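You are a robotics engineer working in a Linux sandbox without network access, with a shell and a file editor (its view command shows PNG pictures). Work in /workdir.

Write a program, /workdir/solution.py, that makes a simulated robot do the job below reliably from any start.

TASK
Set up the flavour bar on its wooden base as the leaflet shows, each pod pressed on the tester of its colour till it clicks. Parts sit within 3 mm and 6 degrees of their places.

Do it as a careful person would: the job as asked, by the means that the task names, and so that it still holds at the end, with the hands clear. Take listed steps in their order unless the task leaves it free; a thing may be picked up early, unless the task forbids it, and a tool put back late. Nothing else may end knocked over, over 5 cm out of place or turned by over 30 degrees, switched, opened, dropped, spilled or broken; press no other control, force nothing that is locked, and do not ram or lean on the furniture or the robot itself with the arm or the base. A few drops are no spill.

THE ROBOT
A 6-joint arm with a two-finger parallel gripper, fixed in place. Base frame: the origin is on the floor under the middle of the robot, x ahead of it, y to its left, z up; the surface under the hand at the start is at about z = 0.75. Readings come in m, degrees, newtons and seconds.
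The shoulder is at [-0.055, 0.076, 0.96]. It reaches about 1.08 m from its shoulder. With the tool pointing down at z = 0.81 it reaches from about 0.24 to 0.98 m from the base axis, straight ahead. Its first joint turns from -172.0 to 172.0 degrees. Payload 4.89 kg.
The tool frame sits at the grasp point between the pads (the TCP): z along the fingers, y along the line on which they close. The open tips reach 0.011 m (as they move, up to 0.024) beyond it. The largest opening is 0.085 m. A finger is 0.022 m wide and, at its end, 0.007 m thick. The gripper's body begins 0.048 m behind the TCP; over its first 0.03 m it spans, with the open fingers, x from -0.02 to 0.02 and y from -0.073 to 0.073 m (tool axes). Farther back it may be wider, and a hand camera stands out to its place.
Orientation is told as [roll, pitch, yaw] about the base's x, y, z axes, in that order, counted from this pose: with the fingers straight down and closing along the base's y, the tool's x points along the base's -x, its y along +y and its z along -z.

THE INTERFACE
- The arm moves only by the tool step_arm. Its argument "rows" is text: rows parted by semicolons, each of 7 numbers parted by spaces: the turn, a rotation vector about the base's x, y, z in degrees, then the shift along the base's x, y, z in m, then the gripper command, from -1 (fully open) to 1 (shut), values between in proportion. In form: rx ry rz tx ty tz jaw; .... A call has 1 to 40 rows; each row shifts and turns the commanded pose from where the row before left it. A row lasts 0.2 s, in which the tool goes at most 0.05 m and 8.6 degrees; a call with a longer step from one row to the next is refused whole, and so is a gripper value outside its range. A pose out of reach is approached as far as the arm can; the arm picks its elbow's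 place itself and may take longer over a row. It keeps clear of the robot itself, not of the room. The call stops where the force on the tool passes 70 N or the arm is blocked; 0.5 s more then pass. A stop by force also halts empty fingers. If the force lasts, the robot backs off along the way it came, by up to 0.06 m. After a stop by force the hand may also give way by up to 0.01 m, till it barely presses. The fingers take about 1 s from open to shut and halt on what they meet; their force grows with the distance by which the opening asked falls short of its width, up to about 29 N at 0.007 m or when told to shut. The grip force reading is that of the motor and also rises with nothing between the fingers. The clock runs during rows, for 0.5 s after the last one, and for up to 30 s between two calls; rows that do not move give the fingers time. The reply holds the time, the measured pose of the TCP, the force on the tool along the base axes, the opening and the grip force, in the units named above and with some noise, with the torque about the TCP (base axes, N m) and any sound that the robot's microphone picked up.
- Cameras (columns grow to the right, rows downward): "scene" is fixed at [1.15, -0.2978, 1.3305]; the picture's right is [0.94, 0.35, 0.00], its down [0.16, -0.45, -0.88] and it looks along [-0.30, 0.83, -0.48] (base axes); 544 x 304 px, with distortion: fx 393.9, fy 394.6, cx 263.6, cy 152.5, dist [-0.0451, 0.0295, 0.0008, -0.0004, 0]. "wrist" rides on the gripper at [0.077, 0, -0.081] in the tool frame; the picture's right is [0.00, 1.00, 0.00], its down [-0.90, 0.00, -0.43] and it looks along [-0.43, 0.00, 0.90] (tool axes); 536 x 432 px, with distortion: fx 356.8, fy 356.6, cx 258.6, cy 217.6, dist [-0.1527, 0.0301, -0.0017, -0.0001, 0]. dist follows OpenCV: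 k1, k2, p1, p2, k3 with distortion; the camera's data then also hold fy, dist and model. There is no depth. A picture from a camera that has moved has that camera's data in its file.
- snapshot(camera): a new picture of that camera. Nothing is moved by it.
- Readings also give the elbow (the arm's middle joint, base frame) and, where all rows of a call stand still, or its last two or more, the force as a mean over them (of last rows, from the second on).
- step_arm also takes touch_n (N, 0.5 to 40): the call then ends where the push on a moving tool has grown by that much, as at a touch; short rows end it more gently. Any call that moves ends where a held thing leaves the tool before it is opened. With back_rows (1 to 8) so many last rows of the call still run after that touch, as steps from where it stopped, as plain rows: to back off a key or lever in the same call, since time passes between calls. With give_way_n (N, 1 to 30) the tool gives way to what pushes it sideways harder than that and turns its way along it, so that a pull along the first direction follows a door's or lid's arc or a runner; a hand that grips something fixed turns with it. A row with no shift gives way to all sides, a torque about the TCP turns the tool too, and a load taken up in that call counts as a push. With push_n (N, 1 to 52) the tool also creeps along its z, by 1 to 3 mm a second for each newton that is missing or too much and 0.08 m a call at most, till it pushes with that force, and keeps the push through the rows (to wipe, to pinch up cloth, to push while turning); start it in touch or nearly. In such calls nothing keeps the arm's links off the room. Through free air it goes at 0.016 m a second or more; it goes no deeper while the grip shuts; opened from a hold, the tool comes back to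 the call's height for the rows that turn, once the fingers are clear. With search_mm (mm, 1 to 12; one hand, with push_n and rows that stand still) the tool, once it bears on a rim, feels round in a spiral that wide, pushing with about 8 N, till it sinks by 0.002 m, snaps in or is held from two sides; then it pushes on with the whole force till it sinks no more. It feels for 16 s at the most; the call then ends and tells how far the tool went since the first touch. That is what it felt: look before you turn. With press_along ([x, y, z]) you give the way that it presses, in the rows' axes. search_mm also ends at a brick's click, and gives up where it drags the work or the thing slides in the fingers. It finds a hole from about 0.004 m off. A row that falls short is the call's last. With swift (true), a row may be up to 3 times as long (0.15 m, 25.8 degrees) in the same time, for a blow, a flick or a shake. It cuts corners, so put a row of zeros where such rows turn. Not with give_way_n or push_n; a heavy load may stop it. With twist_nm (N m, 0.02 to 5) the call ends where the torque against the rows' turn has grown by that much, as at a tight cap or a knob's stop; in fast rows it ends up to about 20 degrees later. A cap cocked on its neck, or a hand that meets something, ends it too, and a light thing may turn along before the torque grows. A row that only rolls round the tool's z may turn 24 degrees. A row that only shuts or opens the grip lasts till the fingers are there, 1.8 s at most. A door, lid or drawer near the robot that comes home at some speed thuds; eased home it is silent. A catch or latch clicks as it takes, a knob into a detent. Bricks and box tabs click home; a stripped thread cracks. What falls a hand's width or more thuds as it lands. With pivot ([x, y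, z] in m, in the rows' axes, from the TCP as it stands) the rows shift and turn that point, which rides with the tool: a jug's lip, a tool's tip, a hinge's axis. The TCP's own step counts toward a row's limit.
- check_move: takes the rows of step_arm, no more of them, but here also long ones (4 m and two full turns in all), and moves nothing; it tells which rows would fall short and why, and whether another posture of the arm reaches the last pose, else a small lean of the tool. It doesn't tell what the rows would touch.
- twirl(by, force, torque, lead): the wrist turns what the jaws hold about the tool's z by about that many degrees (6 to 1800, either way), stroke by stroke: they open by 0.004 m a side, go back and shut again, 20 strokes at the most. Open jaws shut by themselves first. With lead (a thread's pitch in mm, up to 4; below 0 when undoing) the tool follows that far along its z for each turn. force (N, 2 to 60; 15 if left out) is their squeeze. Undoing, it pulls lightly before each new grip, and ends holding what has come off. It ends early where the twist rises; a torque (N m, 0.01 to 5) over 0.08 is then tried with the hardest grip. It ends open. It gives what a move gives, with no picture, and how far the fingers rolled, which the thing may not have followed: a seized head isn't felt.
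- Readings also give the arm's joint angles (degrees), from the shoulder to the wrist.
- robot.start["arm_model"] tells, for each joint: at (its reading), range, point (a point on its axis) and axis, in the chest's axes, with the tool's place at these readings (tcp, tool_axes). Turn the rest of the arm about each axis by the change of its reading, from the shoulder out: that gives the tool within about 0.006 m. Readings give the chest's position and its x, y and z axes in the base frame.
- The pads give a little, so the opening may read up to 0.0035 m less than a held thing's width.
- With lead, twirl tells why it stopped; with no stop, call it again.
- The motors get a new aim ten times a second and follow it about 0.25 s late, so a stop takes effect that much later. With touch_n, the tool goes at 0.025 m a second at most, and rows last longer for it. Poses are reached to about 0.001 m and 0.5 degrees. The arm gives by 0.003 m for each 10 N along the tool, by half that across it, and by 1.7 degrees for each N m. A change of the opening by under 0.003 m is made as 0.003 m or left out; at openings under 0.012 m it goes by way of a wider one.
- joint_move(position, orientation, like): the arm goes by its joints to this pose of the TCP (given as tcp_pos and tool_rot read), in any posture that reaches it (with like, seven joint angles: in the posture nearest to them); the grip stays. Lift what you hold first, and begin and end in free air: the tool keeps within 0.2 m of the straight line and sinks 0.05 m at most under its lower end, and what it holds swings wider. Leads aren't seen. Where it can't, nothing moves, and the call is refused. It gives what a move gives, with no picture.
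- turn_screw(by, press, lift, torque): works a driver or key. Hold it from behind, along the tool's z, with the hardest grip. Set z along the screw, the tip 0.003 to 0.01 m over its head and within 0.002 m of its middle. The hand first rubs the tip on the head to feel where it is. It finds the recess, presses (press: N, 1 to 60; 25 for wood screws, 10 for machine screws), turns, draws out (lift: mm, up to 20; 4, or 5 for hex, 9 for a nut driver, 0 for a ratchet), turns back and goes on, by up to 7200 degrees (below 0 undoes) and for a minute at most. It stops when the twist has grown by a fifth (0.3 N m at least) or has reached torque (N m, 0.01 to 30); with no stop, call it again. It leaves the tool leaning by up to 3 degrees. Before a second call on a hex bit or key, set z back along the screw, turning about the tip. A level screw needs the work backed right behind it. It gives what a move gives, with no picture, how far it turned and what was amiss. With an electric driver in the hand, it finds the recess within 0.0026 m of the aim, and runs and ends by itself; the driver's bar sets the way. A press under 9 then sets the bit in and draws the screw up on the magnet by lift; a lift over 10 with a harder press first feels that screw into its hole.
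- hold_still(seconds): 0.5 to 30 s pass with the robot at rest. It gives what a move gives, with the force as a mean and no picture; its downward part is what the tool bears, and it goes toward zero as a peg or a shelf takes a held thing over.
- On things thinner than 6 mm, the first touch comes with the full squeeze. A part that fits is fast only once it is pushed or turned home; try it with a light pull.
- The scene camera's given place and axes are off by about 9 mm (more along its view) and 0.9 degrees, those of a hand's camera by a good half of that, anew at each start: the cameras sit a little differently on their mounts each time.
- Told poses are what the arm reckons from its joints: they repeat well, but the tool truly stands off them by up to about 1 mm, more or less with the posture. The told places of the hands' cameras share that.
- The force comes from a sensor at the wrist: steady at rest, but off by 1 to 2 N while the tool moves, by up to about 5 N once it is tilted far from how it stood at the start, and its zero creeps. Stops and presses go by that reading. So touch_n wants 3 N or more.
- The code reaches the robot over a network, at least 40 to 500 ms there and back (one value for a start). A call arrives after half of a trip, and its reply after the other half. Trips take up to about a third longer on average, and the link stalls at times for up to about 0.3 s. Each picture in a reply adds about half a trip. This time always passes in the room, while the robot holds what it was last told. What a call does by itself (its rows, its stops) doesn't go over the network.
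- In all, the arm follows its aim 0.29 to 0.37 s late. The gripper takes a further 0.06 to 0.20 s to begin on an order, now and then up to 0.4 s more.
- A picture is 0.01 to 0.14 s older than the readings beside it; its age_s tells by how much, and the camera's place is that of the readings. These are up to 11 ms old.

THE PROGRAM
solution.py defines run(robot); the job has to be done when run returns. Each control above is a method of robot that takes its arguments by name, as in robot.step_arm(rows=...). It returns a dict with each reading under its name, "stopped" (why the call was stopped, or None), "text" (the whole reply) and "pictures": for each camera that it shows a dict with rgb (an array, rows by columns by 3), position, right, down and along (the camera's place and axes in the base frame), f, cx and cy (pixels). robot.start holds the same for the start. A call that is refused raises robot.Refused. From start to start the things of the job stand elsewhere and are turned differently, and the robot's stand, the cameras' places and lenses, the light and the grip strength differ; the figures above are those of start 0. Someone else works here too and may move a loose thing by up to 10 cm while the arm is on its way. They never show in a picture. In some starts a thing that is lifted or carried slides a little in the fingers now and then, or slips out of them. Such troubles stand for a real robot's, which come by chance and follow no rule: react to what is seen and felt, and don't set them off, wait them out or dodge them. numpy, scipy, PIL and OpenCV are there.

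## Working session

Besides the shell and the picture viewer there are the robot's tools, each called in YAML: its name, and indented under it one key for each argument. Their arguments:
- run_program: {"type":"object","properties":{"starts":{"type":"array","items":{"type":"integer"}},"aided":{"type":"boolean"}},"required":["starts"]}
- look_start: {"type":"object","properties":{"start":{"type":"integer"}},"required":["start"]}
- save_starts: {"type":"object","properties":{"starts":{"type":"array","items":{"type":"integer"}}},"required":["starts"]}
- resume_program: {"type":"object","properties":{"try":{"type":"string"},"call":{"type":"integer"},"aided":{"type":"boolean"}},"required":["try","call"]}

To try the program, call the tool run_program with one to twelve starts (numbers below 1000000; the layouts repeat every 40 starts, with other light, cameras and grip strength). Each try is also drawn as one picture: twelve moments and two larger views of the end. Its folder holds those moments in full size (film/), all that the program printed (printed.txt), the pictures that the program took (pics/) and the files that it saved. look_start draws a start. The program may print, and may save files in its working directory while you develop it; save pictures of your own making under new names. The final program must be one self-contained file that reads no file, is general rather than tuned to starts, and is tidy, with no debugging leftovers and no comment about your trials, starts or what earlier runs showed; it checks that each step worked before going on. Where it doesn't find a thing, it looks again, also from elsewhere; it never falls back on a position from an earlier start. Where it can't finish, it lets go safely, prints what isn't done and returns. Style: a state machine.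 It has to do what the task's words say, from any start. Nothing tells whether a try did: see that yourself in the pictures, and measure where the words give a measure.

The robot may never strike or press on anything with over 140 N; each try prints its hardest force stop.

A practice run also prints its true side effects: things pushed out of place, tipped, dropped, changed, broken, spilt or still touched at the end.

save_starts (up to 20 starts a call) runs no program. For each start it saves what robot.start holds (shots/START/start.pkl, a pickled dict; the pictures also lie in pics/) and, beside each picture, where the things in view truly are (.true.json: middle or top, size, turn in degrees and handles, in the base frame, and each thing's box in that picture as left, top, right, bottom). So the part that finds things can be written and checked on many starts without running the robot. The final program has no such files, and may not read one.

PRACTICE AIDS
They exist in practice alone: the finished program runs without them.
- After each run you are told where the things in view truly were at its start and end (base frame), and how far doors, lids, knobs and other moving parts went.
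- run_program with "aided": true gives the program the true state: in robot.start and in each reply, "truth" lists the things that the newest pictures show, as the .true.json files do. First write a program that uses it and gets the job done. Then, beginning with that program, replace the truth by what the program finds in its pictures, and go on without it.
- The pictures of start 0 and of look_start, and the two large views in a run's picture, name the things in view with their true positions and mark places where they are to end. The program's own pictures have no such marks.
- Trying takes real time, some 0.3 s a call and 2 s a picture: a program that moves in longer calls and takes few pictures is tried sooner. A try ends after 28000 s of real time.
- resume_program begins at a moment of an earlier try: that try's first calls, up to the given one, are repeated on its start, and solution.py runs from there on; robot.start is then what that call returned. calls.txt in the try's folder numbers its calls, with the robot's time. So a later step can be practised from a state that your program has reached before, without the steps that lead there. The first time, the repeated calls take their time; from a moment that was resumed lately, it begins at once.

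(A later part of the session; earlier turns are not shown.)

```bash
cd /workdir && cat src/p2_plan.py
```

```text
# ------------------------------------------------------------------ planning

Grasp = namedtuple("Grasp", "cost local width lean")  # local: the tool in the part's frame
Plan = namedtuple("Plan", "grasp opening goal cost")


class Goal(namedtuple("Goal", "holder socket local depth cost")):
    """A place for a part: in a socket, depth deep, or lying on the holder (the table if None)."""

    @property
    def pose(self):
        return self.local if self.holder is None else self.holder.pose @ self.local


HOVER = 0.011
STAND_OFF = 0.022
DRAG = 0.025
LEAST_OPENING = 0.0125
GRIP_DEPTH = {"plate": 0.02, "tester": 0.026, "pod": 0.0135, "post": 0.03, "header": 0.018}


def line(A, B, step=0.012):
    """Poses on the straight way from A to B, both included."""
    d = B[:3, 3] - A[:3, 3]
    spin = untwist(B @ inv(A))[3:]
    n = int(max(1, np.ceil(np.linalg.norm(d) / step), np.ceil(np.linalg.norm(spin) / 5)))
    return [shift(A[:3, 3] + d * k / n) @ twist(np.r_[0, 0, 0, spin * k / n]) @ shift(-A[:3, 3]) @ A
            for k in range(n + 1)]


def to_coords(T):
    """A tool pose as position, tilt and yaw; the yaw is unwrapped to suit the last joint."""
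    z = T[:3, 2]
    tilt = unit(np.cross(-UP, z)) * tilt_of(-z)
    level = twist(np.r_[0, 0, 0, -tilt]) @ T @ DOWN_TOOL
    ahead = np.degrees(np.arctan2(T[1, 3], T[0, 3])) - 8
    yaw = ahead + (np.degrees(np.arctan2(level[1, 0], level[0, 0])) - ahead + 180) % 360 - 180
    return np.r_[T[:3, 3], tilt[:2], yaw]


def from_coords(c):
    return twist(np.r_[c[:5], 0]) @ turn("z", c[5]) @ DOWN_TOOL


def stride(a, b, step=0.04, angle=8.0):
    """How many steps the way between two sets of coordinates takes."""
    return max(np.linalg.norm(b[:3] - a[:3]) / step,
               (np.linalg.norm(b[3:5] - a[3:5]) + abs(b[5] - a[5])) / angle)


def sweep(a, b, step=0.04, angle=8.0):
    n = int(max(1, np.ceil(stride(a, b, step, angle))))
    return [from_coords(a + (b - a) * k / n) for k in range(n + 1)]


def leaning(part, lean):
    """The part's pose when it is tipped within the play of its socket."""
    foot = shift(0, 0, -part.size[2] / 2 + 0.006)
    return part.pose @ foot @ twist(np.r_[0, 0, 0, lean]) @ inv(foot)


def way_out(tool):
    """The direction in which the open hand comes to a part and leaves it."""
    return UP if abs(tool[2, 1]) < 0.5 else -tool[:3, 2]


def grasps(part):
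    """All ways to take the part as it stands or lies."""
    R = part.pose[:3, :3]
    vertical = int(abs(R[2]).argmax())
    up = np.eye(3)[vertical] * np.sign(R[2, vertical])
    stands = vertical == 2
    pad = np.stack(np.meshgrid(np.linspace(-0.01, 0.01, 6), np.arange(0.001, 0.037, 0.002)), -1)
    found = []
    for closing in {0, 1, 2} - {vertical}:
        width = part.size[closing]
        in_a_row = part.kind == "plate" and closing == 0 and part.socket is not None
        if width > 0.07 or in_a_row:
            continue
        lengthwise = 3 - vertical - closing
        along = np.eye(3)[lengthwise]
        face = part.boxes[-1] if closing == 2 else part.boxes[0]
        length, height = face.size[lengthwise], face.size[vertical]
        room = length / 2 - (0.008 if stands else 0.001)
        offsets = np.linspace(-room, room, 15 if length > 0.1 else 5) if room > 0.005 else [0.0]
        if stands:
            depth = GRIP_DEPTH[part.kind]
        else:
            depth = min(0.02, (height + part.size[vertical]) / 2 - 0.001)
        thin_side = closing == 1 and part.kind in ("tester", "pod", "post")
        leans = (0, -2, 2, -4, 4) if part.socket is not None and closing == 1 else (0,)
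        for pitch, offset in itertools.product(range(-70, 71, 5 if length > 0.1 else 10), offsets):
            pitch = pitch + (0 if stands or abs(pitch) < 25 else 5 * np.sign(pitch))
            s, c = np.sin(np.radians(pitch)), np.cos(np.radians(pitch))
            z = s * along - c * up
            sink = depth - 0.011 * abs(s) * (not stands or part.kind == "pod")
            bite = min(sink, height / 2) if not stands else sink / 2
            tip = face.centre + up * (height / 2 - sink) + along * (offset + min(bite * s / c, 0.012 * s, key=abs))
            tip[closing] = 0.0
            points = tip + pad[..., :1] * (c * along + s * up) - pad[..., 1:] * z - face.centre
            area = ((abs(points @ along) < length / 2) & (abs(points @ up) < height / 2)).sum() * 7.3
            most = min(length, 0.022) * min(depth, height) * 1e6
            if area < 0.3 * most:
                continue
            for side, lean in itertools.product((1, -1), leans):
                y = np.eye(3)[closing] * side
                G = shift(tip - z * tip_reach(width))
                G[:3, :3] = np.c_[np.cross(y, z), y, z]
                cost = (12 * abs(offset) + 1.5 * max(0, 1 - area / most) + 0.25 * abs(lean)
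                        + 1.0 * thin_side + 0.5 * (closing == 2))
                found.append(Grasp(cost, G, width, tuple(along * lean)))
    return found


class Planner:
    """Chooses grasps, views and paths that the arm can reach and that touch nothing."""

    def __init__(self, kinematics, things):
        self.kin, self.things = kinematics, things

    def obstacles(self, without=()):
        return stack([s for t in self.things if t.known and not any(t.rides_on(w) for w in without)
                      for s in t.solids()])

    def gap(self, tools, opening, obstacles, load=(), floor=TABLE_Z + MAT):
        """The least clearance of hand, load and arm along a run of tool poses."""
        tools = np.asarray(tools)
        local, half = stack(hand_solids(opening) + list(load))
        boxes = tools[:, None] @ local
        low = boxes[..., 2, 3] - (abs(boxes[..., 2, :3]) * half).sum(-1)
        low[:, 8:11] -= 0.02
        low[:, :4] += TABLE_Z + MAT - floor
        gap = min(low.min() - TABLE_Z - MAT,
                  box_gap(boxes.reshape(-1, 4, 4), np.tile(half, (len(tools), 1)), *obstacles))
        _, _, chain, radii = self.kin.posture(tools)
        gap = min(gap, (chain[..., 2] - radii).min() - TABLE_Z - 0.05)
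        B, b_half = obstacles
        if len(B):
            inside = np.einsum("pkmi,mij->pkmj", chain[:, :, None] - B[:, :3, 3], B[:, :3, :3])
            distance = np.linalg.norm(np.maximum(abs(inside) - b_half, 0), axis=-1)
            gap = min(gap, (distance - radii[:, None]).min())
        return gap

    def path(self, start, goal, opening, held=None):
        """Legs (runs of poses) from start to goal, or None."""
        obstacles = self.obstacles([held] if held else [])
        load = held.solids(held.local) if held else ()
        a, b = to_coords(start), to_coords(goal)
        ends = [self.gap([T], opening, obstacles, load) for T in (start, goal)]
        reach = min(self.kin.spare([start]), self.kin.spare([goal]), 0.003) - 0.0005
        tried = {}

        def free(p, q):
            key = (p.tobytes(), q.tobytes())
            if key not in tried:
                tools = np.array(sweep(p, q, 0.012, 4))
                need = np.full(len(tools), 0.02)
                for end, room in zip((start, goal), ends):
                    away = np.linalg.norm(tools[:, :3, 3] - end[:3, 3], axis=1)
                    need = np.minimum(need, room - 0.002 + 0.25 * np.maximum(away - 0.04, 0))
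                levels = np.floor(need / 0.003).astype(int)
                tried[key] = self.kin.spare(tools) > reach and all(
                    self.gap(tools[levels == k], opening, obstacles, load) > need[levels == k].min()
                    for k in np.unique(levels))
            return tried[key]

        def vias(c):
            inward = -unit(np.r_[c[:2] - self.kin.shoulder[:2], 0])
            moves = [UP * rise + inward * back
                     for rise in (0.02, 0.05, 0.09, 0.14, 0.2) for back in (0, 0.03, 0.08, 0.16)]
            moves += [inward * back + np.cross(UP, inward) * aside + UP * rise
                      for back in (0.08, 0.2) for aside in (-0.08, 0, 0.08) for rise in (0, 0.03, 0.1)]
            return [c] + [c + np.r_[m, 0, 0, 0] for m in moves]

        def length(route):
            return sum(stride(p, q) + 2 * (p is not q) for p, q in zip(route, route[1:]))

        firsts = [p for p in vias(a) if p is a or self.kin.spare([from_coords(p)]) > reach]
        lasts = [q for q in vias(b) if q is b or self.kin.spare([from_coords(q)]) > reach]
        routes = sorted(([a, p, q, b] for p in firsts for q in lasts), key=length)
        for raised in (False, True):
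            for route in routes:
                if raised:
                    middle = (route[1] + route[2]) / 2
                    middle[:2] *= 0.55 / np.linalg.norm(middle[:2])
                    middle[2] = 1.1
                    route = route[:2] + [middle] + route[2:]
                legs = [(p, q) for p, q in zip(route, route[1:]) if p is not q]
                if all(free(*leg) for leg in [legs[0], legs[-1]] + legs[1:-1]):
                    return [sweep(*leg) for leg in legs]
        return None

    def views(self, target, distance, opening, held, yaws, pitches):
        """Tool poses, in order of merit, from which the hand camera sees a point."""
        obstacles = self.obstacles([held] if held else [])
        load = held.solids(held.local) if held else ()
        ahead = np.degrees(np.arctan2(target[1], target[0]))
        for more, pitch, yaw in itertools.product((0, 0.04, 0.08, 0.14), pitches, yaws):
            T = turn("z", ahead + yaw) @ turn("y", pitch) @ DOWN_TOOL
            ray = unit(CAMERA_ALONG + (0.12, 0, 0))
            T[:3, 3] = target - T[:3, :3] @ (CAMERA_AT + ray * (distance + more))
            if self.kin.spare([T]) > 0.01 and self.gap([T], opening, obstacles, load) > 0.025:
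                yield T

    def stand_off(self, part, T, tool, opening):
        """How far the open hand must back away to be well clear of the part at pose T."""
        local, half = stack(hand_solids(opening)[:2])
        out = way_out(tool)
        tips = tool @ local
        nearest = (tips[:, :3, 3] @ out - (abs(out @ tips[:, :3, :3]) * half).sum(-1)).min()
        return T[:3, 3] @ out + abs(out @ T[:3, :3]) @ part.size / 2 - nearest + STAND_OFF

    def handling(self, part, T, grasp, opening, depth, obstacles):
        """The clearance and the spare reach of the hand at a part, down to it and up from it."""
        tool = T @ grasp.local
        out = way_out(tool)
        away = shift(out * self.stand_off(part, T, tool, opening)) @ tool
        lifted = shift((T[:3, 2] if depth else UP) * (depth + HOVER + 0.004)) @ tool
        spare = self.kin.spare([tool, away, lifted])
        if spare < 0.001:
            return -1.0, spare
        floor = min(part.lowest(T), TABLE_Z + MAT) - 0.004
        run = line(tool, away)
        palm, palm_half = stack(hand_solids(opening)[6:])
        return min(self.gap(run, opening, obstacles, floor=floor),
                   self.gap(line(tool, lifted), grasp.width, obstacles, floor=floor),
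                   box_gap(tool @ palm[2:], palm_half[2:], *stack(part.solids(T)))), spare

    def plan(self, part, goals, barred=()):
        """The best grasp with which the part can be taken and set at one of the goals."""
        obstacles = self.obstacles([part])
        depth = part.socket.depth if part.socket else 0.0
        usable = [g for g in grasps(part)
                  if not any(np.less(apart(g.local, b.local), (0.006, 15)).all() for b in barred)]
        if not usable or not goals:
            return None
        leans = {lean: leaning(part, lean) for lean in {g.lean for g in usable}}
        local = np.array([g.local for g in usable])

        def posture_cost(tools):
            spare, roll, _, _ = self.kin.posture(tools)
            tilt = np.degrees(np.arccos(np.clip(-tools[:, 2, 2], -1, 1)))
            cost = (tilt / 45) ** 2 + 0.01 * tilt + 0.3 * (roll / 150) ** 4
            return np.where((spare < 0.001) | (abs(roll) > self.kin.roll_limit - 4) | (tilt > 95), np.inf, cost)

        taking = [g.cost for g in usable] + posture_cost(np.array([leans[g.lean] for g in usable]) @ local)
        costs = np.array([taking + posture_cost(goal.pose @ local) + goal.cost for goal in goals])
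        best, best_cost, picks = None, np.inf, {}
        for j, k in zip(*np.unravel_index(np.argsort(costs, axis=None), costs.shape)):
            if costs[j, k] >= best_cost:
                break
            grasp, goal = usable[k], goals[j]
            for margin in (0.012, 0.006):
                opening = max(grasp.width + margin, LEAST_OPENING)
                if (k, margin) not in picks:
                    picks[k, margin] = self.handling(part, leans[grasp.lean], grasp, opening, depth, obstacles)
                gap, spare = picks[k, margin]
                if gap > 0.001:
                    gap, spare = np.minimum((gap, spare), self.handling(
                        part, goal.pose, grasp, opening, goal.depth, obstacles))
                cost = (costs[j, k] + 0.4 * (margin < 0.01) + 400 * max(0, 0.005 - gap)
                        + 200 * max(0, 0.01 - spare))
                if gap > 0.001 and cost < best_cost:
                    best, best_cost = Plan(grasp, opening, goal, cost), cost
        return best

    def pushing(self, part, spot, axis, travel):
        """A pose of the shut fingertips on a spot of the part, free to go on by travel."""
        obstacles = self.obstacles([part])
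        inward = unit(np.r_[spot[:2] - self.kin.shoulder[:2], 0])
        upright = turn(unit(np.cross(UP, axis)), tilt_of(axis))
        own_yaw = np.degrees(np.arctan2(part.pose[1, 0], part.pose[0, 0]))
        ahead = np.degrees(np.arctan2(spot[1], spot[0]))
        yaws = sorted(own_yaw + np.arange(0, 360, 45), key=lambda a: (a - own_yaw) % 90 * 9 + abs((a - ahead + 180) % 360 - 180))
        for tilt, yaw in itertools.product((0, 4, 8, 15), yaws):
            T = shift(spot) @ turn(np.cross(inward, UP), tilt) @ upright @ turn("z", yaw) @ DOWN_TOOL
            T = T @ shift(0, 0, -tip_reach(0))
            run = line(shift(axis * STAND_OFF / 2) @ T, T) + line(T, shift(travel) @ T)
            if self.kin.spare(run) > 0.004 and self.gap(run, 0.0, obstacles) > 0.002:
                return T
        return None

    def drags(self, part):
        """Level shifts that take a lying part away from its neighbours, the best first."""
        obstacles = self.obstacles([part])

        def room(move):
            return box_gap(*stack(part.solids(shift(move + UP * MAT) @ part.pose)), *obstacles)

        moves = [apply(turn("z", a), (DRAG, 0, 0)) for a in range(0, 360, 15)]
        free = [m for m in moves if min(room(m * k) for k in (0.15, 0.3, 0.6)) > room(0 * m) - 0.0005]
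        return sorted(free, key=lambda m: -room(m))
```

```bash
cd /workdir && cat src/p3_vision.py
```

```text
# ------------------------------------------------------------------ vision

HUES = {"menthol": (201, 0.75), "cherry": (14, 0.8), "vanilla": (-80, 0.75),
        "tobacco": (-38, 0.33), "wood": (-54, 0.3)}  # direction and least length of the chroma
GROOVES = [(x, 0.0, 0.0775, 0.007, 0.005) for x in (-0.0055, 0.0055)]

Edges = namedtuple("Edges", "points outward along looks weights")
Fit = namedtuple("Fit", "pose score count")


def ramp(x, low, high):
    return np.clip((x - low) / (high - low), 0, 1)


def chroma(rgb):
    logs = np.log(np.maximum(rgb, 0) + 0.05)
    return logs[..., 0] - logs[..., 1], logs[..., 2] - logs[..., 1]


def likeness(rgb, look):
    """How much colours look like a material, from 0 to 1. The table top is (1, 1, 1)."""
    u, v = chroma(rgb)
    light = rgb.mean(-1)
    if look == "flavour":
        return np.max([likeness(rgb, f) for f in FLAVOURS], 0)
    if look in HUES:
        hue, length = HUES[look]
        off = abs((np.degrees(np.arctan2(v, u)) - hue + 180) % 360 - 180)
        return ramp(np.hypot(u, v), 0.3 * length, length) * ramp(off, 38, 16)
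    if look == "black":
        return ramp(rgb.max(-1), 0.55, 0.28)
    neutral = ramp(np.hypot(u, v), 0.4, 0.2)
    if look == "grey":
        return neutral * ramp(light, 0.95, 0.72) * ramp(light, 0.1, 0.22)
    return neutral * ramp(light, 0.35, 0.7)


class Lens:
    """What stays the same from picture to picture: the camera's mount and its white."""

    def __init__(self):
        self.mount = np.zeros(6)
        self.white = None


class View:
    """One picture, with its camera and the hand as it stood."""

    def __init__(self, picture, lens, tool, opening):
        self.lens, self.tool, self.opening = lens, tool, opening
        axes = np.array([picture[k] for k in ("right", "down", "along", "position")], float)
        self.told = rigid(np.vstack([axes.T, (0, 0, 0, 1)]))
        self.focal = np.array([picture["f"], picture.get("fy", picture["f"])])
        self.centre = np.array([picture["cx"], picture["cy"]])
        self.distortion = np.array(picture.get("dist", np.zeros(5)), float)
        raw = np.asarray(picture["rgb"], np.float32)
        self.shape = np.array(raw.shape[1::-1])
        pixels = raw[::4, ::4].reshape(-1, 3) + 1
        light = pixels.mean(1)
        bright = pixels[(light >= np.median(light)) & (pixels.max(1) < 254)]
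        if lens.white is None:
            lens.white = np.median(bright / bright.mean(1, keepdims=True), 0)
        neutral = np.hypot(*chroma(pixels / lens.white / 150)) < 0.25
        level = np.percentile(light[neutral] if neutral.any() else light, 75)
        self.rgb = (raw / (lens.white * level)).astype(np.float32)

    @property
    def pose(self):
        return self.told @ twist(self.lens.mount)

    def project(self, points, camera=None):
        q = apply(inv(self.pose if camera is None else camera), points)
        xy = np.clip(q[..., :2] / np.maximum(q[..., 2:], 1e-3), -1.3, 1.3)
        x, y = xy[..., 0], xy[..., 1]
        k1, k2, p1, p2, k3 = self.distortion
        r2 = x * x + y * y
        radial = 1 + r2 * (k1 + r2 * (k2 + r2 * k3))
        bent = np.stack([x * radial + 2 * p1 * x * y + p2 * (r2 + 2 * x * x),
                         y * radial + 2 * p2 * x * y + p1 * (r2 + 2 * y * y)], -1)
        return bent * self.focal + self.centre

    def within(self, pixels, border=4):
        return ((pixels > border) & (pixels < self.shape - 1 - border)).all(-1)

    def sample(self, pixels, image=None):
        pixels = pixels.astype(np.float32)
        return cv2.remap(self.rgb if image is None else image, pixels[..., 0], pixels[..., 1],
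                         cv2.INTER_CUBIC, borderMode=cv2.BORDER_REPLICATE)

    def hand(self, grown=0.0012):
        """The fingers' boxes, a little larger than they are except between the pads."""
        return [(self.tool @ shift(0, np.sign(T[1, 3]) * grown, 0) @ T, half + grown)
                for T, half in hand_solids(self.opening)[:8]]

    def hidden(self, points, solids):
        """Which of the points lie behind one of the boxes."""
        T, half = stack(solids)
        if not len(T):
            return np.zeros(len(points), bool)
        start = np.einsum("pmi,mij->pmj", points[:, None] - T[:, :3, 3], T[:, :3, :3])
        ray = np.einsum("pi,mij->pmj", self.pose[:3, 3] - points, T[:, :3, :3]) + 1e-12
        a, b = (-half - start) / ray, (half - start) / ray
        enter, leave = np.minimum(a, b).max(-1), np.maximum(a, b).min(-1)
        return ((enter < leave) & (leave > 0) & (enter < 1)).any(1)

    def cover(self, solids):
        """The pixels that the boxes take up."""
        mask = np.zeros(self.shape[::-1], np.uint8)
        grid = np.array(list(itertools.product(np.linspace(-1, 1, 3), repeat=3)))
        for T, half in solids:
            points = apply(T, grid * half)
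            if apply(inv(self.pose), points)[:, 2].min() > 0.01:
                cv2.fillConvexPoly(mask, cv2.convexHull(np.rint(self.project(points)).astype(np.int32)), 1)
        return mask

    def ground(self, xs, ys, z, blind=None):
        """The picture laid out on a level plane, and where that is truly seen."""
        gx, gy = np.meshgrid(xs, ys)
        pixels = self.project(np.stack([gx, gy, np.full_like(gx, z)], -1))
        blind = self.cover(self.hand()) if blind is None else blind
        return self.sample(pixels), self.within(pixels, 1) & (self.sample(pixels, blind) == 0)


def outline(thing, things, eye, spacing):
    """Points on the thing's outline and on the rims of its open holes, in its own frame."""
    rows = []

    def add(middle, length, out, along, look, weight):
        n = int(np.clip(length / spacing, 1, 24))
        rows.extend((middle + ((k + 0.5) / n - 0.5) * length * along, out, along, look, weight * max(1, 4 / n))
                    for k in range(n))

    axes = np.eye(3)
    for b in thing.boxes:
        inner = b.size / 2 - b.radius
        for k, s, t in itertools.product(range(3), (-1, 1), (-1, 1)):
            i, j = (k + 1) % 3, (k + 2) % 3
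            corner = b.centre + s * inner[i] * axes[i] + t * inner[j] * axes[j]
            to_eye = eye - corner
            facing = np.array([s * to_eye[i], t * to_eye[j]]) / np.linalg.norm(to_eye)
            length = max(2 * inner[k] - 0.0015, 0.001)
            out = unit(np.cross(axes[k], to_eye))
            out = out * np.sign(out @ (s * axes[i] + t * axes[j]))
            if facing.prod() < 0:
                on_table = thing.kind in HOLDERS and corner[2] < b.centre[2]
                add(corner + b.radius * out, length, out, axes[k], b.look, 0.3 if on_table else 1.0)
            elif facing.min() > 0.15 and b.size[k] < 0.005:
                add(corner, length, out, axes[k], "crease", 0.7)
    taken = [t.socket for t in things if t.holder is thing]
    holes = [(s.x, s.y, s.z) + s.mouth for s in thing.sockets
             if s not in taken and (s.z == 0 or s.kind == "pod")]
    for x, y, z, *size in holes + (GROOVES if thing.kind == "post" else []):
        for k, s in itertools.product((0, 1), (-1, 1)):
            rim = np.array([x, y, z]) + s * size[1 - k] / 2 * axes[1 - k]
            if eye[2] - z > 0.25 * np.linalg.norm(eye - rim):
                near = (eye - rim)[1 - k] * s > 0
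                weight = (1.0 if near else 0.6) * min(1.0, max(size[k] / spacing, 2) / 4)
                add(rim, size[k] - 0.002, s * axes[1 - k], axes[k], "hole", weight)
    return rows


def edges_of(view, thing, things):
    """The visible edge points of a thing and of all that rides on it, in the thing's frame."""
    eye = view.pose[:3, 3]
    present = [t for t in things if t.known]
    parts = [[] for _ in Edges._fields]
    for member in (t for t in present if t.rides_on(thing)):
        T = member.pose
        rows = outline(member, present, apply(inv(T), eye), 0.005 if member.kind in HOLDERS else 0.0025)
        if not rows:
            continue
        points, outward, along, looks, weights = (np.array(c) for c in zip(*rows))
        world = apply(T, points)
        beside = world + 0.001 * outward @ T[:3, :3].T
        others = [(P, half - 0.0003) for t in present if t is not member for P, half in t.solids()]
        own = [(P, half - 0.6 * b.radius - 0.0003) for (P, half), b in zip(member.solids(), member.boxes)]
        seen = (view.within(view.project(world)) & ~view.hidden(world, others + own)
                & ~view.hidden(beside, view.hand() + others))
        rel = inv(thing.pose) @ T
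        columns = (apply(rel, points), outward @ rel[:3, :3].T, along @ rel[:3, :3].T, looks,
                   weights * (1.0 if member is thing else 0.5))
        for part, column in zip(parts, columns):
            part.append(column[seen])
    return Edges(*(np.concatenate(p) for p in parts)) if parts[0] else None


class Profiles:
    """The picture across each predicted edge point: how edge-like it is at each offset."""

    STEP = 0.5

    def __init__(self, view, edges, T, reach):
        self.view, self.edges = view, edges
        world = apply(T, edges.points)
        self.pixels = view.project(world)
        tangent = unit(view.project(world + 1e-3 * edges.along @ T[:3, :3].T) - self.pixels)
        self.normals = np.c_[-tangent[:, 1], tangent[:, 0]]
        out = view.project(world + 1e-3 * edges.outward @ T[:3, :3].T) - self.pixels
        self.normals *= np.where((out * self.normals).sum(1) < 0, -1, 1)[:, None]
        steps = np.arange(-np.ceil(reach) - 2.5, np.ceil(reach) + 2.6, self.STEP)
        spots = self.pixels[:, None] + self.normals[:, None] * steps[:, None]
        colours = np.maximum(sum(view.sample(spots + k * tangent[:, None]) for k in (-1, 0, 1)) / 3, 0)
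        inner = (colours[:, :-10] + colours[:, 1:-9] + colours[:, 2:-8] + colours[:, 3:-7]) / 4
        outer = (colours[:, 10:] + colours[:, 9:-1] + colours[:, 8:-2] + colours[:, 7:-3]) / 4
        self.offsets = steps[5:-5]
        scale = np.maximum(inner, outer).max(-1) + 0.1
        tint = np.hypot(*np.subtract(chroma(outer), chroma(inner)))
        contrast = np.hypot(np.linalg.norm(outer - inner, axis=-1) / scale, 0.7 * tint)
        self.response = np.zeros_like(contrast)
        self.blends = np.zeros(len(contrast))  # how much the thing's own colour goes on beyond the edge
        for look in set(edges.looks):
            k = edges.looks == look
            strength, fitting = contrast[k], 1.0
            if look == "hole":
                strength = np.maximum((outer[k] - inner[k]).sum(-1), 0) / 1.7 / scale[k]
            elif look == "crease":
                fitting = ramp(tint[k], 0.8, 0.4)
            else:
                within, beyond = likeness(inner[k], look), likeness(outer[k], look)
                fitting = (0.08 + 0.92 * within) * (1 - 0.4 * beyond)
                if look in ("grey", "white"):
                    self.blends[k] = np.minimum(within, beyond)[:, len(self.offsets) // 2]
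            self.response[k] = fitting * strength ** 2 / (strength ** 2 + 0.18 ** 2) * (0.8 + 0.2 * strength)
        self.slack = np.maximum(1.0, 0.0005 * view.focal[0] / np.linalg.norm(world - view.pose[:3, 3], axis=1))
        # Lenses blur in linear light, so that is where the true edge is steepest.
        linear = colours ** 2.2
        self.slope = np.linalg.norm((linear[:, 6:-4] - linear[:, 4:-6]) / (linear.mean(1, keepdims=True) + 0.02), axis=-1)

    def misfit(self, T, spots, camera=None):
        pixels = self.view.project(apply(T, self.edges.points), camera)
        return ((pixels - spots) * self.normals).sum(1)

    def locate(self, width):
        """The best edge near each point: its pixel, and how much to trust it."""
        rows = np.arange(len(self.pixels))
        peak = (self.response * np.exp(-0.5 * (self.offsets / width) ** 2)).argmax(1)
        index = np.arange(len(self.offsets))
        near = abs(index - peak[:, None]) <= 3
        j = np.clip((self.slope * near).argmax(1), 1, len(index) - 2)
        a, b, c = (self.slope[rows, j + k] for k in (-1, 0, 1))
        summit = (b >= a) & (b >= c)
        offset = self.offsets[j] + summit * self.STEP * (a - c) / (2 * (a - 2 * b + c) - 1e-9)
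        return self.pixels + self.normals * offset[:, None], self.response[rows, peak] * summit, offset


def fit(views, thing, things, spread, frame=None):
    """Fit a thing's pose to pictures. spread is how far off it may be, along and about frame's axes."""
    start, kept = thing.pose, thing.local
    frame = start if frame is None else frame
    spread = np.array(spread, float)
    random = np.random.default_rng(0)

    def posed(x):
        return frame @ twist(x * spread) @ inv(frame) @ start

    def profiles(x, reach):
        thing.pose = T = posed(x)
        found = [(v, edges_of(v, thing, things)) for v in views]
        thing.local = kept
        found = [Profiles(v, e, T, reach) for v, e in found if e is not None and len(e.points)]
        slopes = [np.stack([p.misfit(posed(x + 0.01 * d), p.pixels) / 0.01 for d in np.eye(6)], 1)
                  for p in found]
        return found, np.concatenate(slopes + [np.zeros((0, 6))])

    x = np.zeros(6)
    found, J = profiles(x, 1)
    if len(J) < 8:
        return Fit(start, 0.0, len(J))
    scatter = np.percentile(np.linalg.norm(J, axis=1), 90)
    for share in [s for s in (1.0, 0.35, 0.12) if s * scatter > 0.7]:
        found, J = profiles(x, min(3 * share * scatter, 45) + 2)
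        if len(J) < 8:
            break
        response = np.concatenate([p.response * p.edges.weights[:, None] for p in found]).astype(np.float32)
        blur = max(1.0, 0.35 * share * scatter)
        response = cv2.dilate(response, np.ones((1, 2 * int(blur) + 1), np.uint8))
        response = cv2.GaussianBlur(response, (0, 1), blur)
        steps = np.r_[np.zeros((1, 6)), random.normal(size=(2500, 6)) * share * 1.2]
        for narrow in (0.3, 0.1, None):
            index = np.rint(steps @ J.T / Profiles.STEP).astype(int) + response.shape[1] // 2
            scores = response[np.arange(len(J)), np.clip(index, 0, response.shape[1] - 1)].mean(1)
            steps = steps[np.argsort(-scores + 0.004 * ((x + steps) ** 2).sum(1))[:10]]
            if narrow:
                steps = np.r_[steps, np.repeat(steps, 80, 0) + random.normal(size=(800, 6)) * share * narrow]
        x = x + steps[0]
    for width in (2.0, 1.3, 1.0):
        found, J = profiles(x, 2 * width + 1)
        if len(J) < 8:
            return Fit(start, 0.0, len(J))
        trust, offset = (np.concatenate(c) for c in zip(*(p.locate(width)[1:] for p in found)))
        weights = np.concatenate([p.edges.weights for p in found])
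        step = np.zeros(6)
        for _ in range(8):
            w = weights * trust / (1 + ((offset - J @ step) / (0.6 * width)) ** 2) ** 2
            information = J.T @ (J * w[:, None]) + np.eye(6)
            step = np.linalg.solve(information, J.T @ (w * offset) - x)
        x = x + step
    slack, blends = (np.concatenate(c) for c in zip(*((p.slack, p.blends) for p in found)))
    agrees = ramp(trust, 0.07, 0.27) * ramp(abs(offset - J @ step) / slack, 1.6, 0.8)
    return Fit(posed(x), float(agrees @ weights / ((1 - 0.5 * blends * (1 - agrees)) @ weights)), len(J))


def colour_match(view, thing, things):
    """How well the thing's visible faces show its colour, from 0 to 1."""
    b = thing.boxes[0]
    eye = apply(inv(thing.pose), view.pose[:3, 3]) - b.centre
    points, weights = [], []
    for k, u, v in itertools.product(range(3), np.linspace(-0.85, 0.85, 7), np.linspace(-0.7, 0.7, 5)):
        points.append(b.centre + np.roll([np.sign(eye[k]), u, v], k) * b.size / 2)
        weights.append(max(0.0, abs(eye[k]) / b.size[k] - 0.5))
    world = apply(thing.pose, points)
    solids = [(P, half - 0.0003) for t in things if t.known for P, half in t.solids()]
    pixels = view.project(world)
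    seen = np.array(weights) * (view.within(pixels) & ~view.hidden(world, solids + view.hand()))
    return float(likeness(view.sample(pixels[None])[0], b.look) @ seen / (seen.sum() + 0.1 * sum(weights)))


def calibrate(views, poses, base, things):
    """Find the camera's mount and the base's pose from views in which the base was fitted."""
    lens = views[0].lens
    cameras = [v.pose for v in views]
    for width in (1.5, 1.0):
        sightings = []
        for view, T in zip(views, poses):
            base.pose = T
            p = Profiles(view, edges_of(view, base, things), T, 4)
            spots, trust, _ = p.locate(width)
            sightings.append((p, spots, np.sqrt(trust * p.edges.weights)))
        start = base.pose
        scale = np.array([0.004] * 3 + [0.6] * 3 + [0.02] * 3 + [3.0] * 3)

        def residuals(x):
            T = start @ twist(x[6:] * scale[6:])
            mount = twist(x[:6] * scale[:6])
            rows = [p.misfit(T, spots, p.view.told @ mount) * w for p, spots, w in sightings]
            return np.concatenate(rows + [x, [(T[2, 3] - TABLE_Z - 0.0255) / 0.002]])

        x = least_squares(residuals, np.r_[lens.mount / scale[:6], np.zeros(6)]).x
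        x = least_squares(residuals, x, loss="soft_l1", f_scale=0.4).x
        lens.mount, base.pose = x[:6] * scale[:6], start @ twist(x[6:] * scale[6:])
        poses = [v.pose @ inv(camera) @ T for v, camera, T in zip(views, cameras, poses)]
        cameras = [v.pose for v in views]
    return poses


def template(thing, things, rest, cell):
    """Where, seen from above, which material should and should not be: rows of (points, look, weight)."""
    def face(T, half, grown=0.0, z=1.0):
        extent = abs(T[:3, :3]) @ half
        xs, ys = (np.linspace(-e - grown, e + grown, int(np.clip(2 * e / cell, 1, 9)) + 1) * 0.8 ** (not grown)
                  for e in extent[:2])
        points = np.array([(x, y, extent[2] * z) for x in xs for y in ys
                           if not grown or x in xs[[0, -1]] or y in ys[[0, -1]]])
        return points + T[:3, 3]

    rows = []
    holder = thing.kind in HOLDERS
    for (T, half), b in zip(thing.solids(rest), thing.boxes):
        main = b is thing.boxes[0]
        rows.append((face(T, half), b.look, 1.0 if main else 0.25))
        if main:
            rows.append((face(T, half, 0.012 if holder else 0.007), b.look, -0.7))
    if holder:
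        riders = [t for t in things if t is not thing and t.known and t.rides_on(thing)]
        coloured = [t for t in riders if t.boxes[0].look in FLAVOURS + ("flavour",)]
        for t in coloured:
            T = rest @ inv(thing.pose) @ t.pose
            points = [(x * t.size[0], 0, z * t.size[2]) for x in (-0.3, 0, 0.3) for z in (0, 0.2, 0.4)]
            rows.append((apply(T, points), t.boxes[0].look, 1.5 / max(len(coloured), 3)))
        empty = [s for s in thing.sockets if s.z == 0 and s not in [t.socket for t in riders]]
        for s in empty:
            points = [(s.x + x * s.mouth[0], s.y, 0) for x in (-0.3, 0, 0.3)]
            rows.append((apply(rest, points), "hole", 1.2 / max(len(empty), 6)))
    return rows


def candidates(view, thing, things, rest, centre, radius, count=4):
    """The likeliest poses of a thing near a point; rest is its pose at the origin, unturned."""
    large = thing.size.max() > 0.1
    cell = 0.003 if large else 0.002
    rows = template(thing, things, rest, 2 * cell)
    pad = int(max(np.linalg.norm(p[:, :2], axis=1).max() for p, _, _ in rows) / cell) + 2
    n = 2 * int(radius / cell) + 1
    ticks = (np.arange(n + 2 * pad) - pad - n // 2) * cell
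    others = [s for t in things if t.known and not t.rides_on(thing)
              and (large or t.flavour or t.pose[2, 3] > rest[2, 3]) for s in t.solids()]
    blind = view.cover(view.hand() + others)
    planes, maps = {}, {}

    def layer(look, level):
        if level not in planes:
            planes[level] = view.ground(centre[0] + ticks, centre[1] + ticks, level * 0.004, blind)
        if (look, level) not in maps:
            rgb, seen = planes[level]
            if look == "hole":
                light = rgb.mean(-1)
                value = ramp(light / (cv2.morphologyEx(light, cv2.MORPH_CLOSE, np.ones((9, 9))) + 0.02), 0.85, 0.5)
            else:
                value = likeness(rgb, look)
            maps[look, level] = cv2.GaussianBlur(np.where(seen, value, 0.25).astype(np.float32), (0, 0), 0.8)
        return maps[look, level]

    best, best_yaw = np.full((n, n), -9.0, np.float32), np.zeros((n, n))
    for yaw in range(0, 360, 4 if large else 10):
        total = np.zeros((n, n), np.float32)
        for points, look, weight in rows:
            for x, y, z in apply(turn("z", yaw), points):
                i, j = pad + int(round(y / cell)), pad + int(round(x / cell))
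                total += np.float32(weight / len(points)) * layer(look, int(round(z / 0.004)))[i:i + n, j:j + n]
        best_yaw[total > best] = yaw
        best = np.maximum(best, total)
    found = []
    for _ in range(count):
        i, j = np.unravel_index(best.argmax(), best.shape)
        T = shift(centre[0] + ticks[pad + j], centre[1] + ticks[pad + i], 0) @ turn("z", best_yaw[i, j]) @ rest
        found.append((float(best[i, j]), T))
        cv2.circle(best, (int(j), int(i)), int(0.02 / cell), -9.0, -1)
    return found
```

```bash
cd /workdir && cat src/p4_scene.py src/p5_arm.py
```

```text
# ------------------------------------------------------------------ knowing where things are

SEEN = 0.45  # the share of a thing's edges that has to agree with the picture

# How far a pose may be off, along and about its three axes.
GUESSED = (0.007, 0.007, 0.004, 1.0, 1.0, 2.5)
TRACKED = (0.002, 0.002, 0.001, 0.2, 0.2, 1.0)
SOCKETED = (0.0007, 0.0005, 0.0005, 1.0, 1.0, 1.0)
RELEASED = (0.001, 0.001, 0.004, 1.5, 1.5, 1.5)
FALLEN = (0.004, 0.004, 0.004, 6.0, 6.0, 8.0)
LYING = (0.002, 0.002, 0.0015, 3.0, 3.0, 4.0)
STILL = (0.001, 0.001, 0.0007, 1.0, 1.0, 2.0)
GRIPPED = (0.0005, 0.0006, 0.0004, 0.3, 0.5, 0.3)
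SLID = (0.004, 0.0006, 0.004, 0.3, 6.0, 0.3)


class Scene:
    """The things of the job, and what the pictures tell about their poses."""

    def __init__(self):
        self.lens = Lens()
        self.hand, self.base = Thing("hand"), Thing("base")
        self.racks = [Thing("tester rack"), Thing("plate rack")]
        self.parts = [Thing(kind, flavour) for kind in ("plate", "tester", "pod") for flavour in FLAVOURS]
        self.parts += [Thing("post"), Thing("post"), Thing("header")]
        self.things = [self.hand, self.base] + self.racks + self.parts
        for rack in self.racks:
            for socket in rack.sockets:
                if socket.kind != "pod":
                    stand_in = Thing(socket.kind)
                    stand_in.put(stand_in.seat(socket), rack, socket)
                    self.things.append(stand_in)

    def riders(self, holder):
        return [t for t in self.things if t.holder is holder]

    def refine(self, views, thing, spread, frame=None):
        """Fit a thing's pose anew. False, with nothing changed, if the pictures don't show it there."""
        result = fit(views, thing, self.things, spread, frame)
        if result.score >= SEEN:
            thing.pose = result.pose
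        return result.score >= SEEN

    def discover(self, view, thing, centre, radius):
        """Look for a thing that rests, in any place and turn, round a point."""
        kept = thing.local, thing.holder, thing.socket
        best, best_merit = None, 0.0
        for rest in self.rests(thing):
            thing.put(rest)
            for likeliness, T in candidates(view, thing, self.things, rest, centre, radius, 3):
                thing.put(T)
                result = fit([view], thing, self.things, FALLEN if thing in self.parts else GUESSED, shift(T[:3, 3]))
                thing.put(result.pose)
                shown = colour_match(view, thing, self.things)
                merit = result.score + shown + 0.5 * likeliness
                if result.score >= SEEN and result.count >= 25 and shown > 0.35 and merit > best_merit:
                    best, best_merit = result.pose, merit
        thing.put(*(kept if best is None else (best,)))
        return best is not None

    def seek(self, view, part, centre):
        """Look for a part in the free sockets of its kind, then lying round a point."""
        for holder in [t for t in self.things if t.known and t.root is not self.hand]:
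            for socket in holder.sockets:
                if socket.kind == part.kind and socket not in [t.socket for t in self.riders(holder)]:
                    part.put(part.seat(socket), holder, socket)
                    if colour_match(view, part, self.things) > 0.35 and self.refine_socketed([view], part, RELEASED):
                        return True
                    part.put(None)
        return self.discover(view, part, centre, 0.18)

    def rests(self, thing):
        """The ways in which a thing can rest, unturned at the origin."""
        if thing not in self.parts:
            return [shift(0, 0, TABLE_Z + MAT + thing.boxes[0].size[2])]
        sides = [turn("x", 90)] + ([turn("y", 90)] if thing.size[1] > 0.01 else [])
        return [shift(0, 0, TABLE_Z + level + abs(R[2, :3]) @ thing.size / 2) @ R
                for level in (MAT / 2, 0.024) for R in sides]

    def confirm(self, view, holder):
        """Fit the base or a rack anew where it was. The racks stand level on the mat."""
        if holder in self.racks:
            T = holder.pose
            holder.pose = shift(*T[:2, 3], 0) @ turn("z", heading(T[:, 0])) @ self.rests(holder)[0]
        return self.refine([view], holder, TRACKED)

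    def track(self, view, holder):
        """Find the base or a rack again, where it was or near there."""
        return self.confirm(view, holder) or (
            self.discover(view, holder, holder.pose[:2, 3], 0.13) and self.confirm(view, holder))

    def take_stock(self, view, rack):
        """Tell by colour which part stands in which of the rack's sockets."""
        stand_ins = [t for t in self.riders(rack) if t not in self.parts]
        matches = []
        for socket in rack.sockets:
            others = [t for t in self.things if t.socket is not socket]
            for k, part in enumerate(self.parts):
                if part.kind == socket.kind and not part.known:
                    probe = Thing(part.kind, part.flavour)
                    probe.put(probe.seat(socket), rack, socket)
                    matches.append((colour_match(view, probe, others + [probe]), k, socket))
        for stand_in in stand_ins:
            self.things.remove(stand_in)
        for match, k, socket in sorted(matches, reverse=True):
            part = self.parts[k]
            if match > 0.25 and not part.known and socket not in [t.socket for t in self.riders(rack)]:
                part.put(part.seat(socket), rack, socket)

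    def refine_socketed(self, views, part, spread=SOCKETED):
        """Fit a part that stands in a socket, where it has a little play."""
        part.local = part.seat(part.socket) @ turn("z", 180 * (part.local[0, 0] < 0))
        return self.refine(views, part, spread, part.pose @ shift(0, 0, 0.006 - part.size[2] / 2))

    def refine_lying(self, views, part):
        """Fit a lying part, and tell its two ends apart."""
        start, middle = part.pose, shift(part.boxes[0].centre)
        results = []
        for flip in (0, 180):
            part.pose = start @ middle @ turn("y", flip) @ inv(middle)
            results.append(fit(views, part, self.things, LYING, shift(start[:3, 3])))
        best = max(results, key=lambda r: r.score)
        part.pose = best.pose
        return best.score >= SEEN

    def refine_held(self, view, part):
        """Fit the part in the fingers, in case it has slid."""
        firm, slid = (fit([view], part, self.things, spread, view.tool) for spread in (GRIPPED, SLID))
        best = slid if slid.score > firm.score + 0.08 else firm
        if best.score >= SEEN:
            part.pose = best.pose
        return best.score >= SEEN


# ------------------------------------------------------------------ moving


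class Trouble(Exception):
    """A step did not go as planned."""


class Arm:
    """Sends rows to the robot and keeps count of the pose that it has been told."""

    def __init__(self, robot):
        self.robot, self.reply = robot, robot.start
        self.aim, self.jaw = self.pose, 1 - 2 * self.opening / MAX_OPENING
        self.heard = ""

    @property
    def pose(self):
        T = shift(np.array(self.reply["tcp_pos"], float))
        T[:3, :3] = Rotation.from_euler("xyz", self.reply["tool_rot"], degrees=True).as_matrix()
        return T @ DOWN_TOOL

    @property
    def opening(self):
        return max(0.0, self.reply["gripper_width"])

    def follow(self, poses, **options):
        """Go through the poses, one a row. True if the call ran to its end."""
        for first in range(0, len(poses), 40):
            rows = []
            for T in poses[first:first + 40]:
                rows.append(np.r_[untwist(T @ inv(self.aim))[3:], T[:3, 3] - self.aim[:3, 3], np.clip(self.jaw, -1, 1)])
                self.aim = rigid(T)
            text = ";".join(" ".join(f"{v:.6f}" for v in row) for row in rows)
            self.reply = self.robot.step_arm(rows=text, **options)
            self.heard += " " + str(self.reply.get("heard", ""))
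            if self.reply["stopped"] or any(key.startswith("out of reach") for key in self.reply):
                self.aim = self.pose
                return False
        return True

    def settle(self):
        """In free air the arm stands where it was told: correct the count by the reading."""
        error = untwist(inv(self.aim) @ self.pose)
        lost = np.linalg.norm(error[:3]) > 0.002 or np.linalg.norm(error[3:]) > 1
        self.aim = self.aim @ twist(error * (1.0 if lost else 0.3))

    def travel(self, legs):
        poses = [T for leg in legs for T in leg[1:] + leg[-1:]]
        if not self.follow(poses):
            raise Trouble(self.reply["stopped"] or "a pose was out of reach")
        self.settle()

    def glide(self, goal, step=0.012):
        self.travel([line(self.aim, goal, step)])

    def feel(self, goal, force, step=0.003):
        """Go straight on until the goal or a touch. True at a touch."""
        start = self.aim
        if self.follow(line(start, goal, step)[1:], touch_n=force):
            return False
        way = unit(goal[:3, 3] - start[:3, 3])
        if self.reply["stopped"] and "as much as was asked" in self.reply["stopped"]:
            self.aim = shift(way * (way @ (self.pose[:3, 3] - start[:3, 3]))) @ start
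        return True

    def push(self, poses, force, direction):
        """Go through the poses while pressing along a direction."""
        self.follow(poses, push_n=force, press_along=[float(v) for v in direction])
        self.aim = self.pose

    def set_opening(self, opening):
        self.jaw = 1 - 2 * opening / MAX_OPENING
        self.follow([self.aim])

    def snapshot(self, lens):
        picture = self.robot.snapshot(camera="wrist")["pictures"]["wrist"]
        return View(picture, lens, self.pose, self.opening)
```

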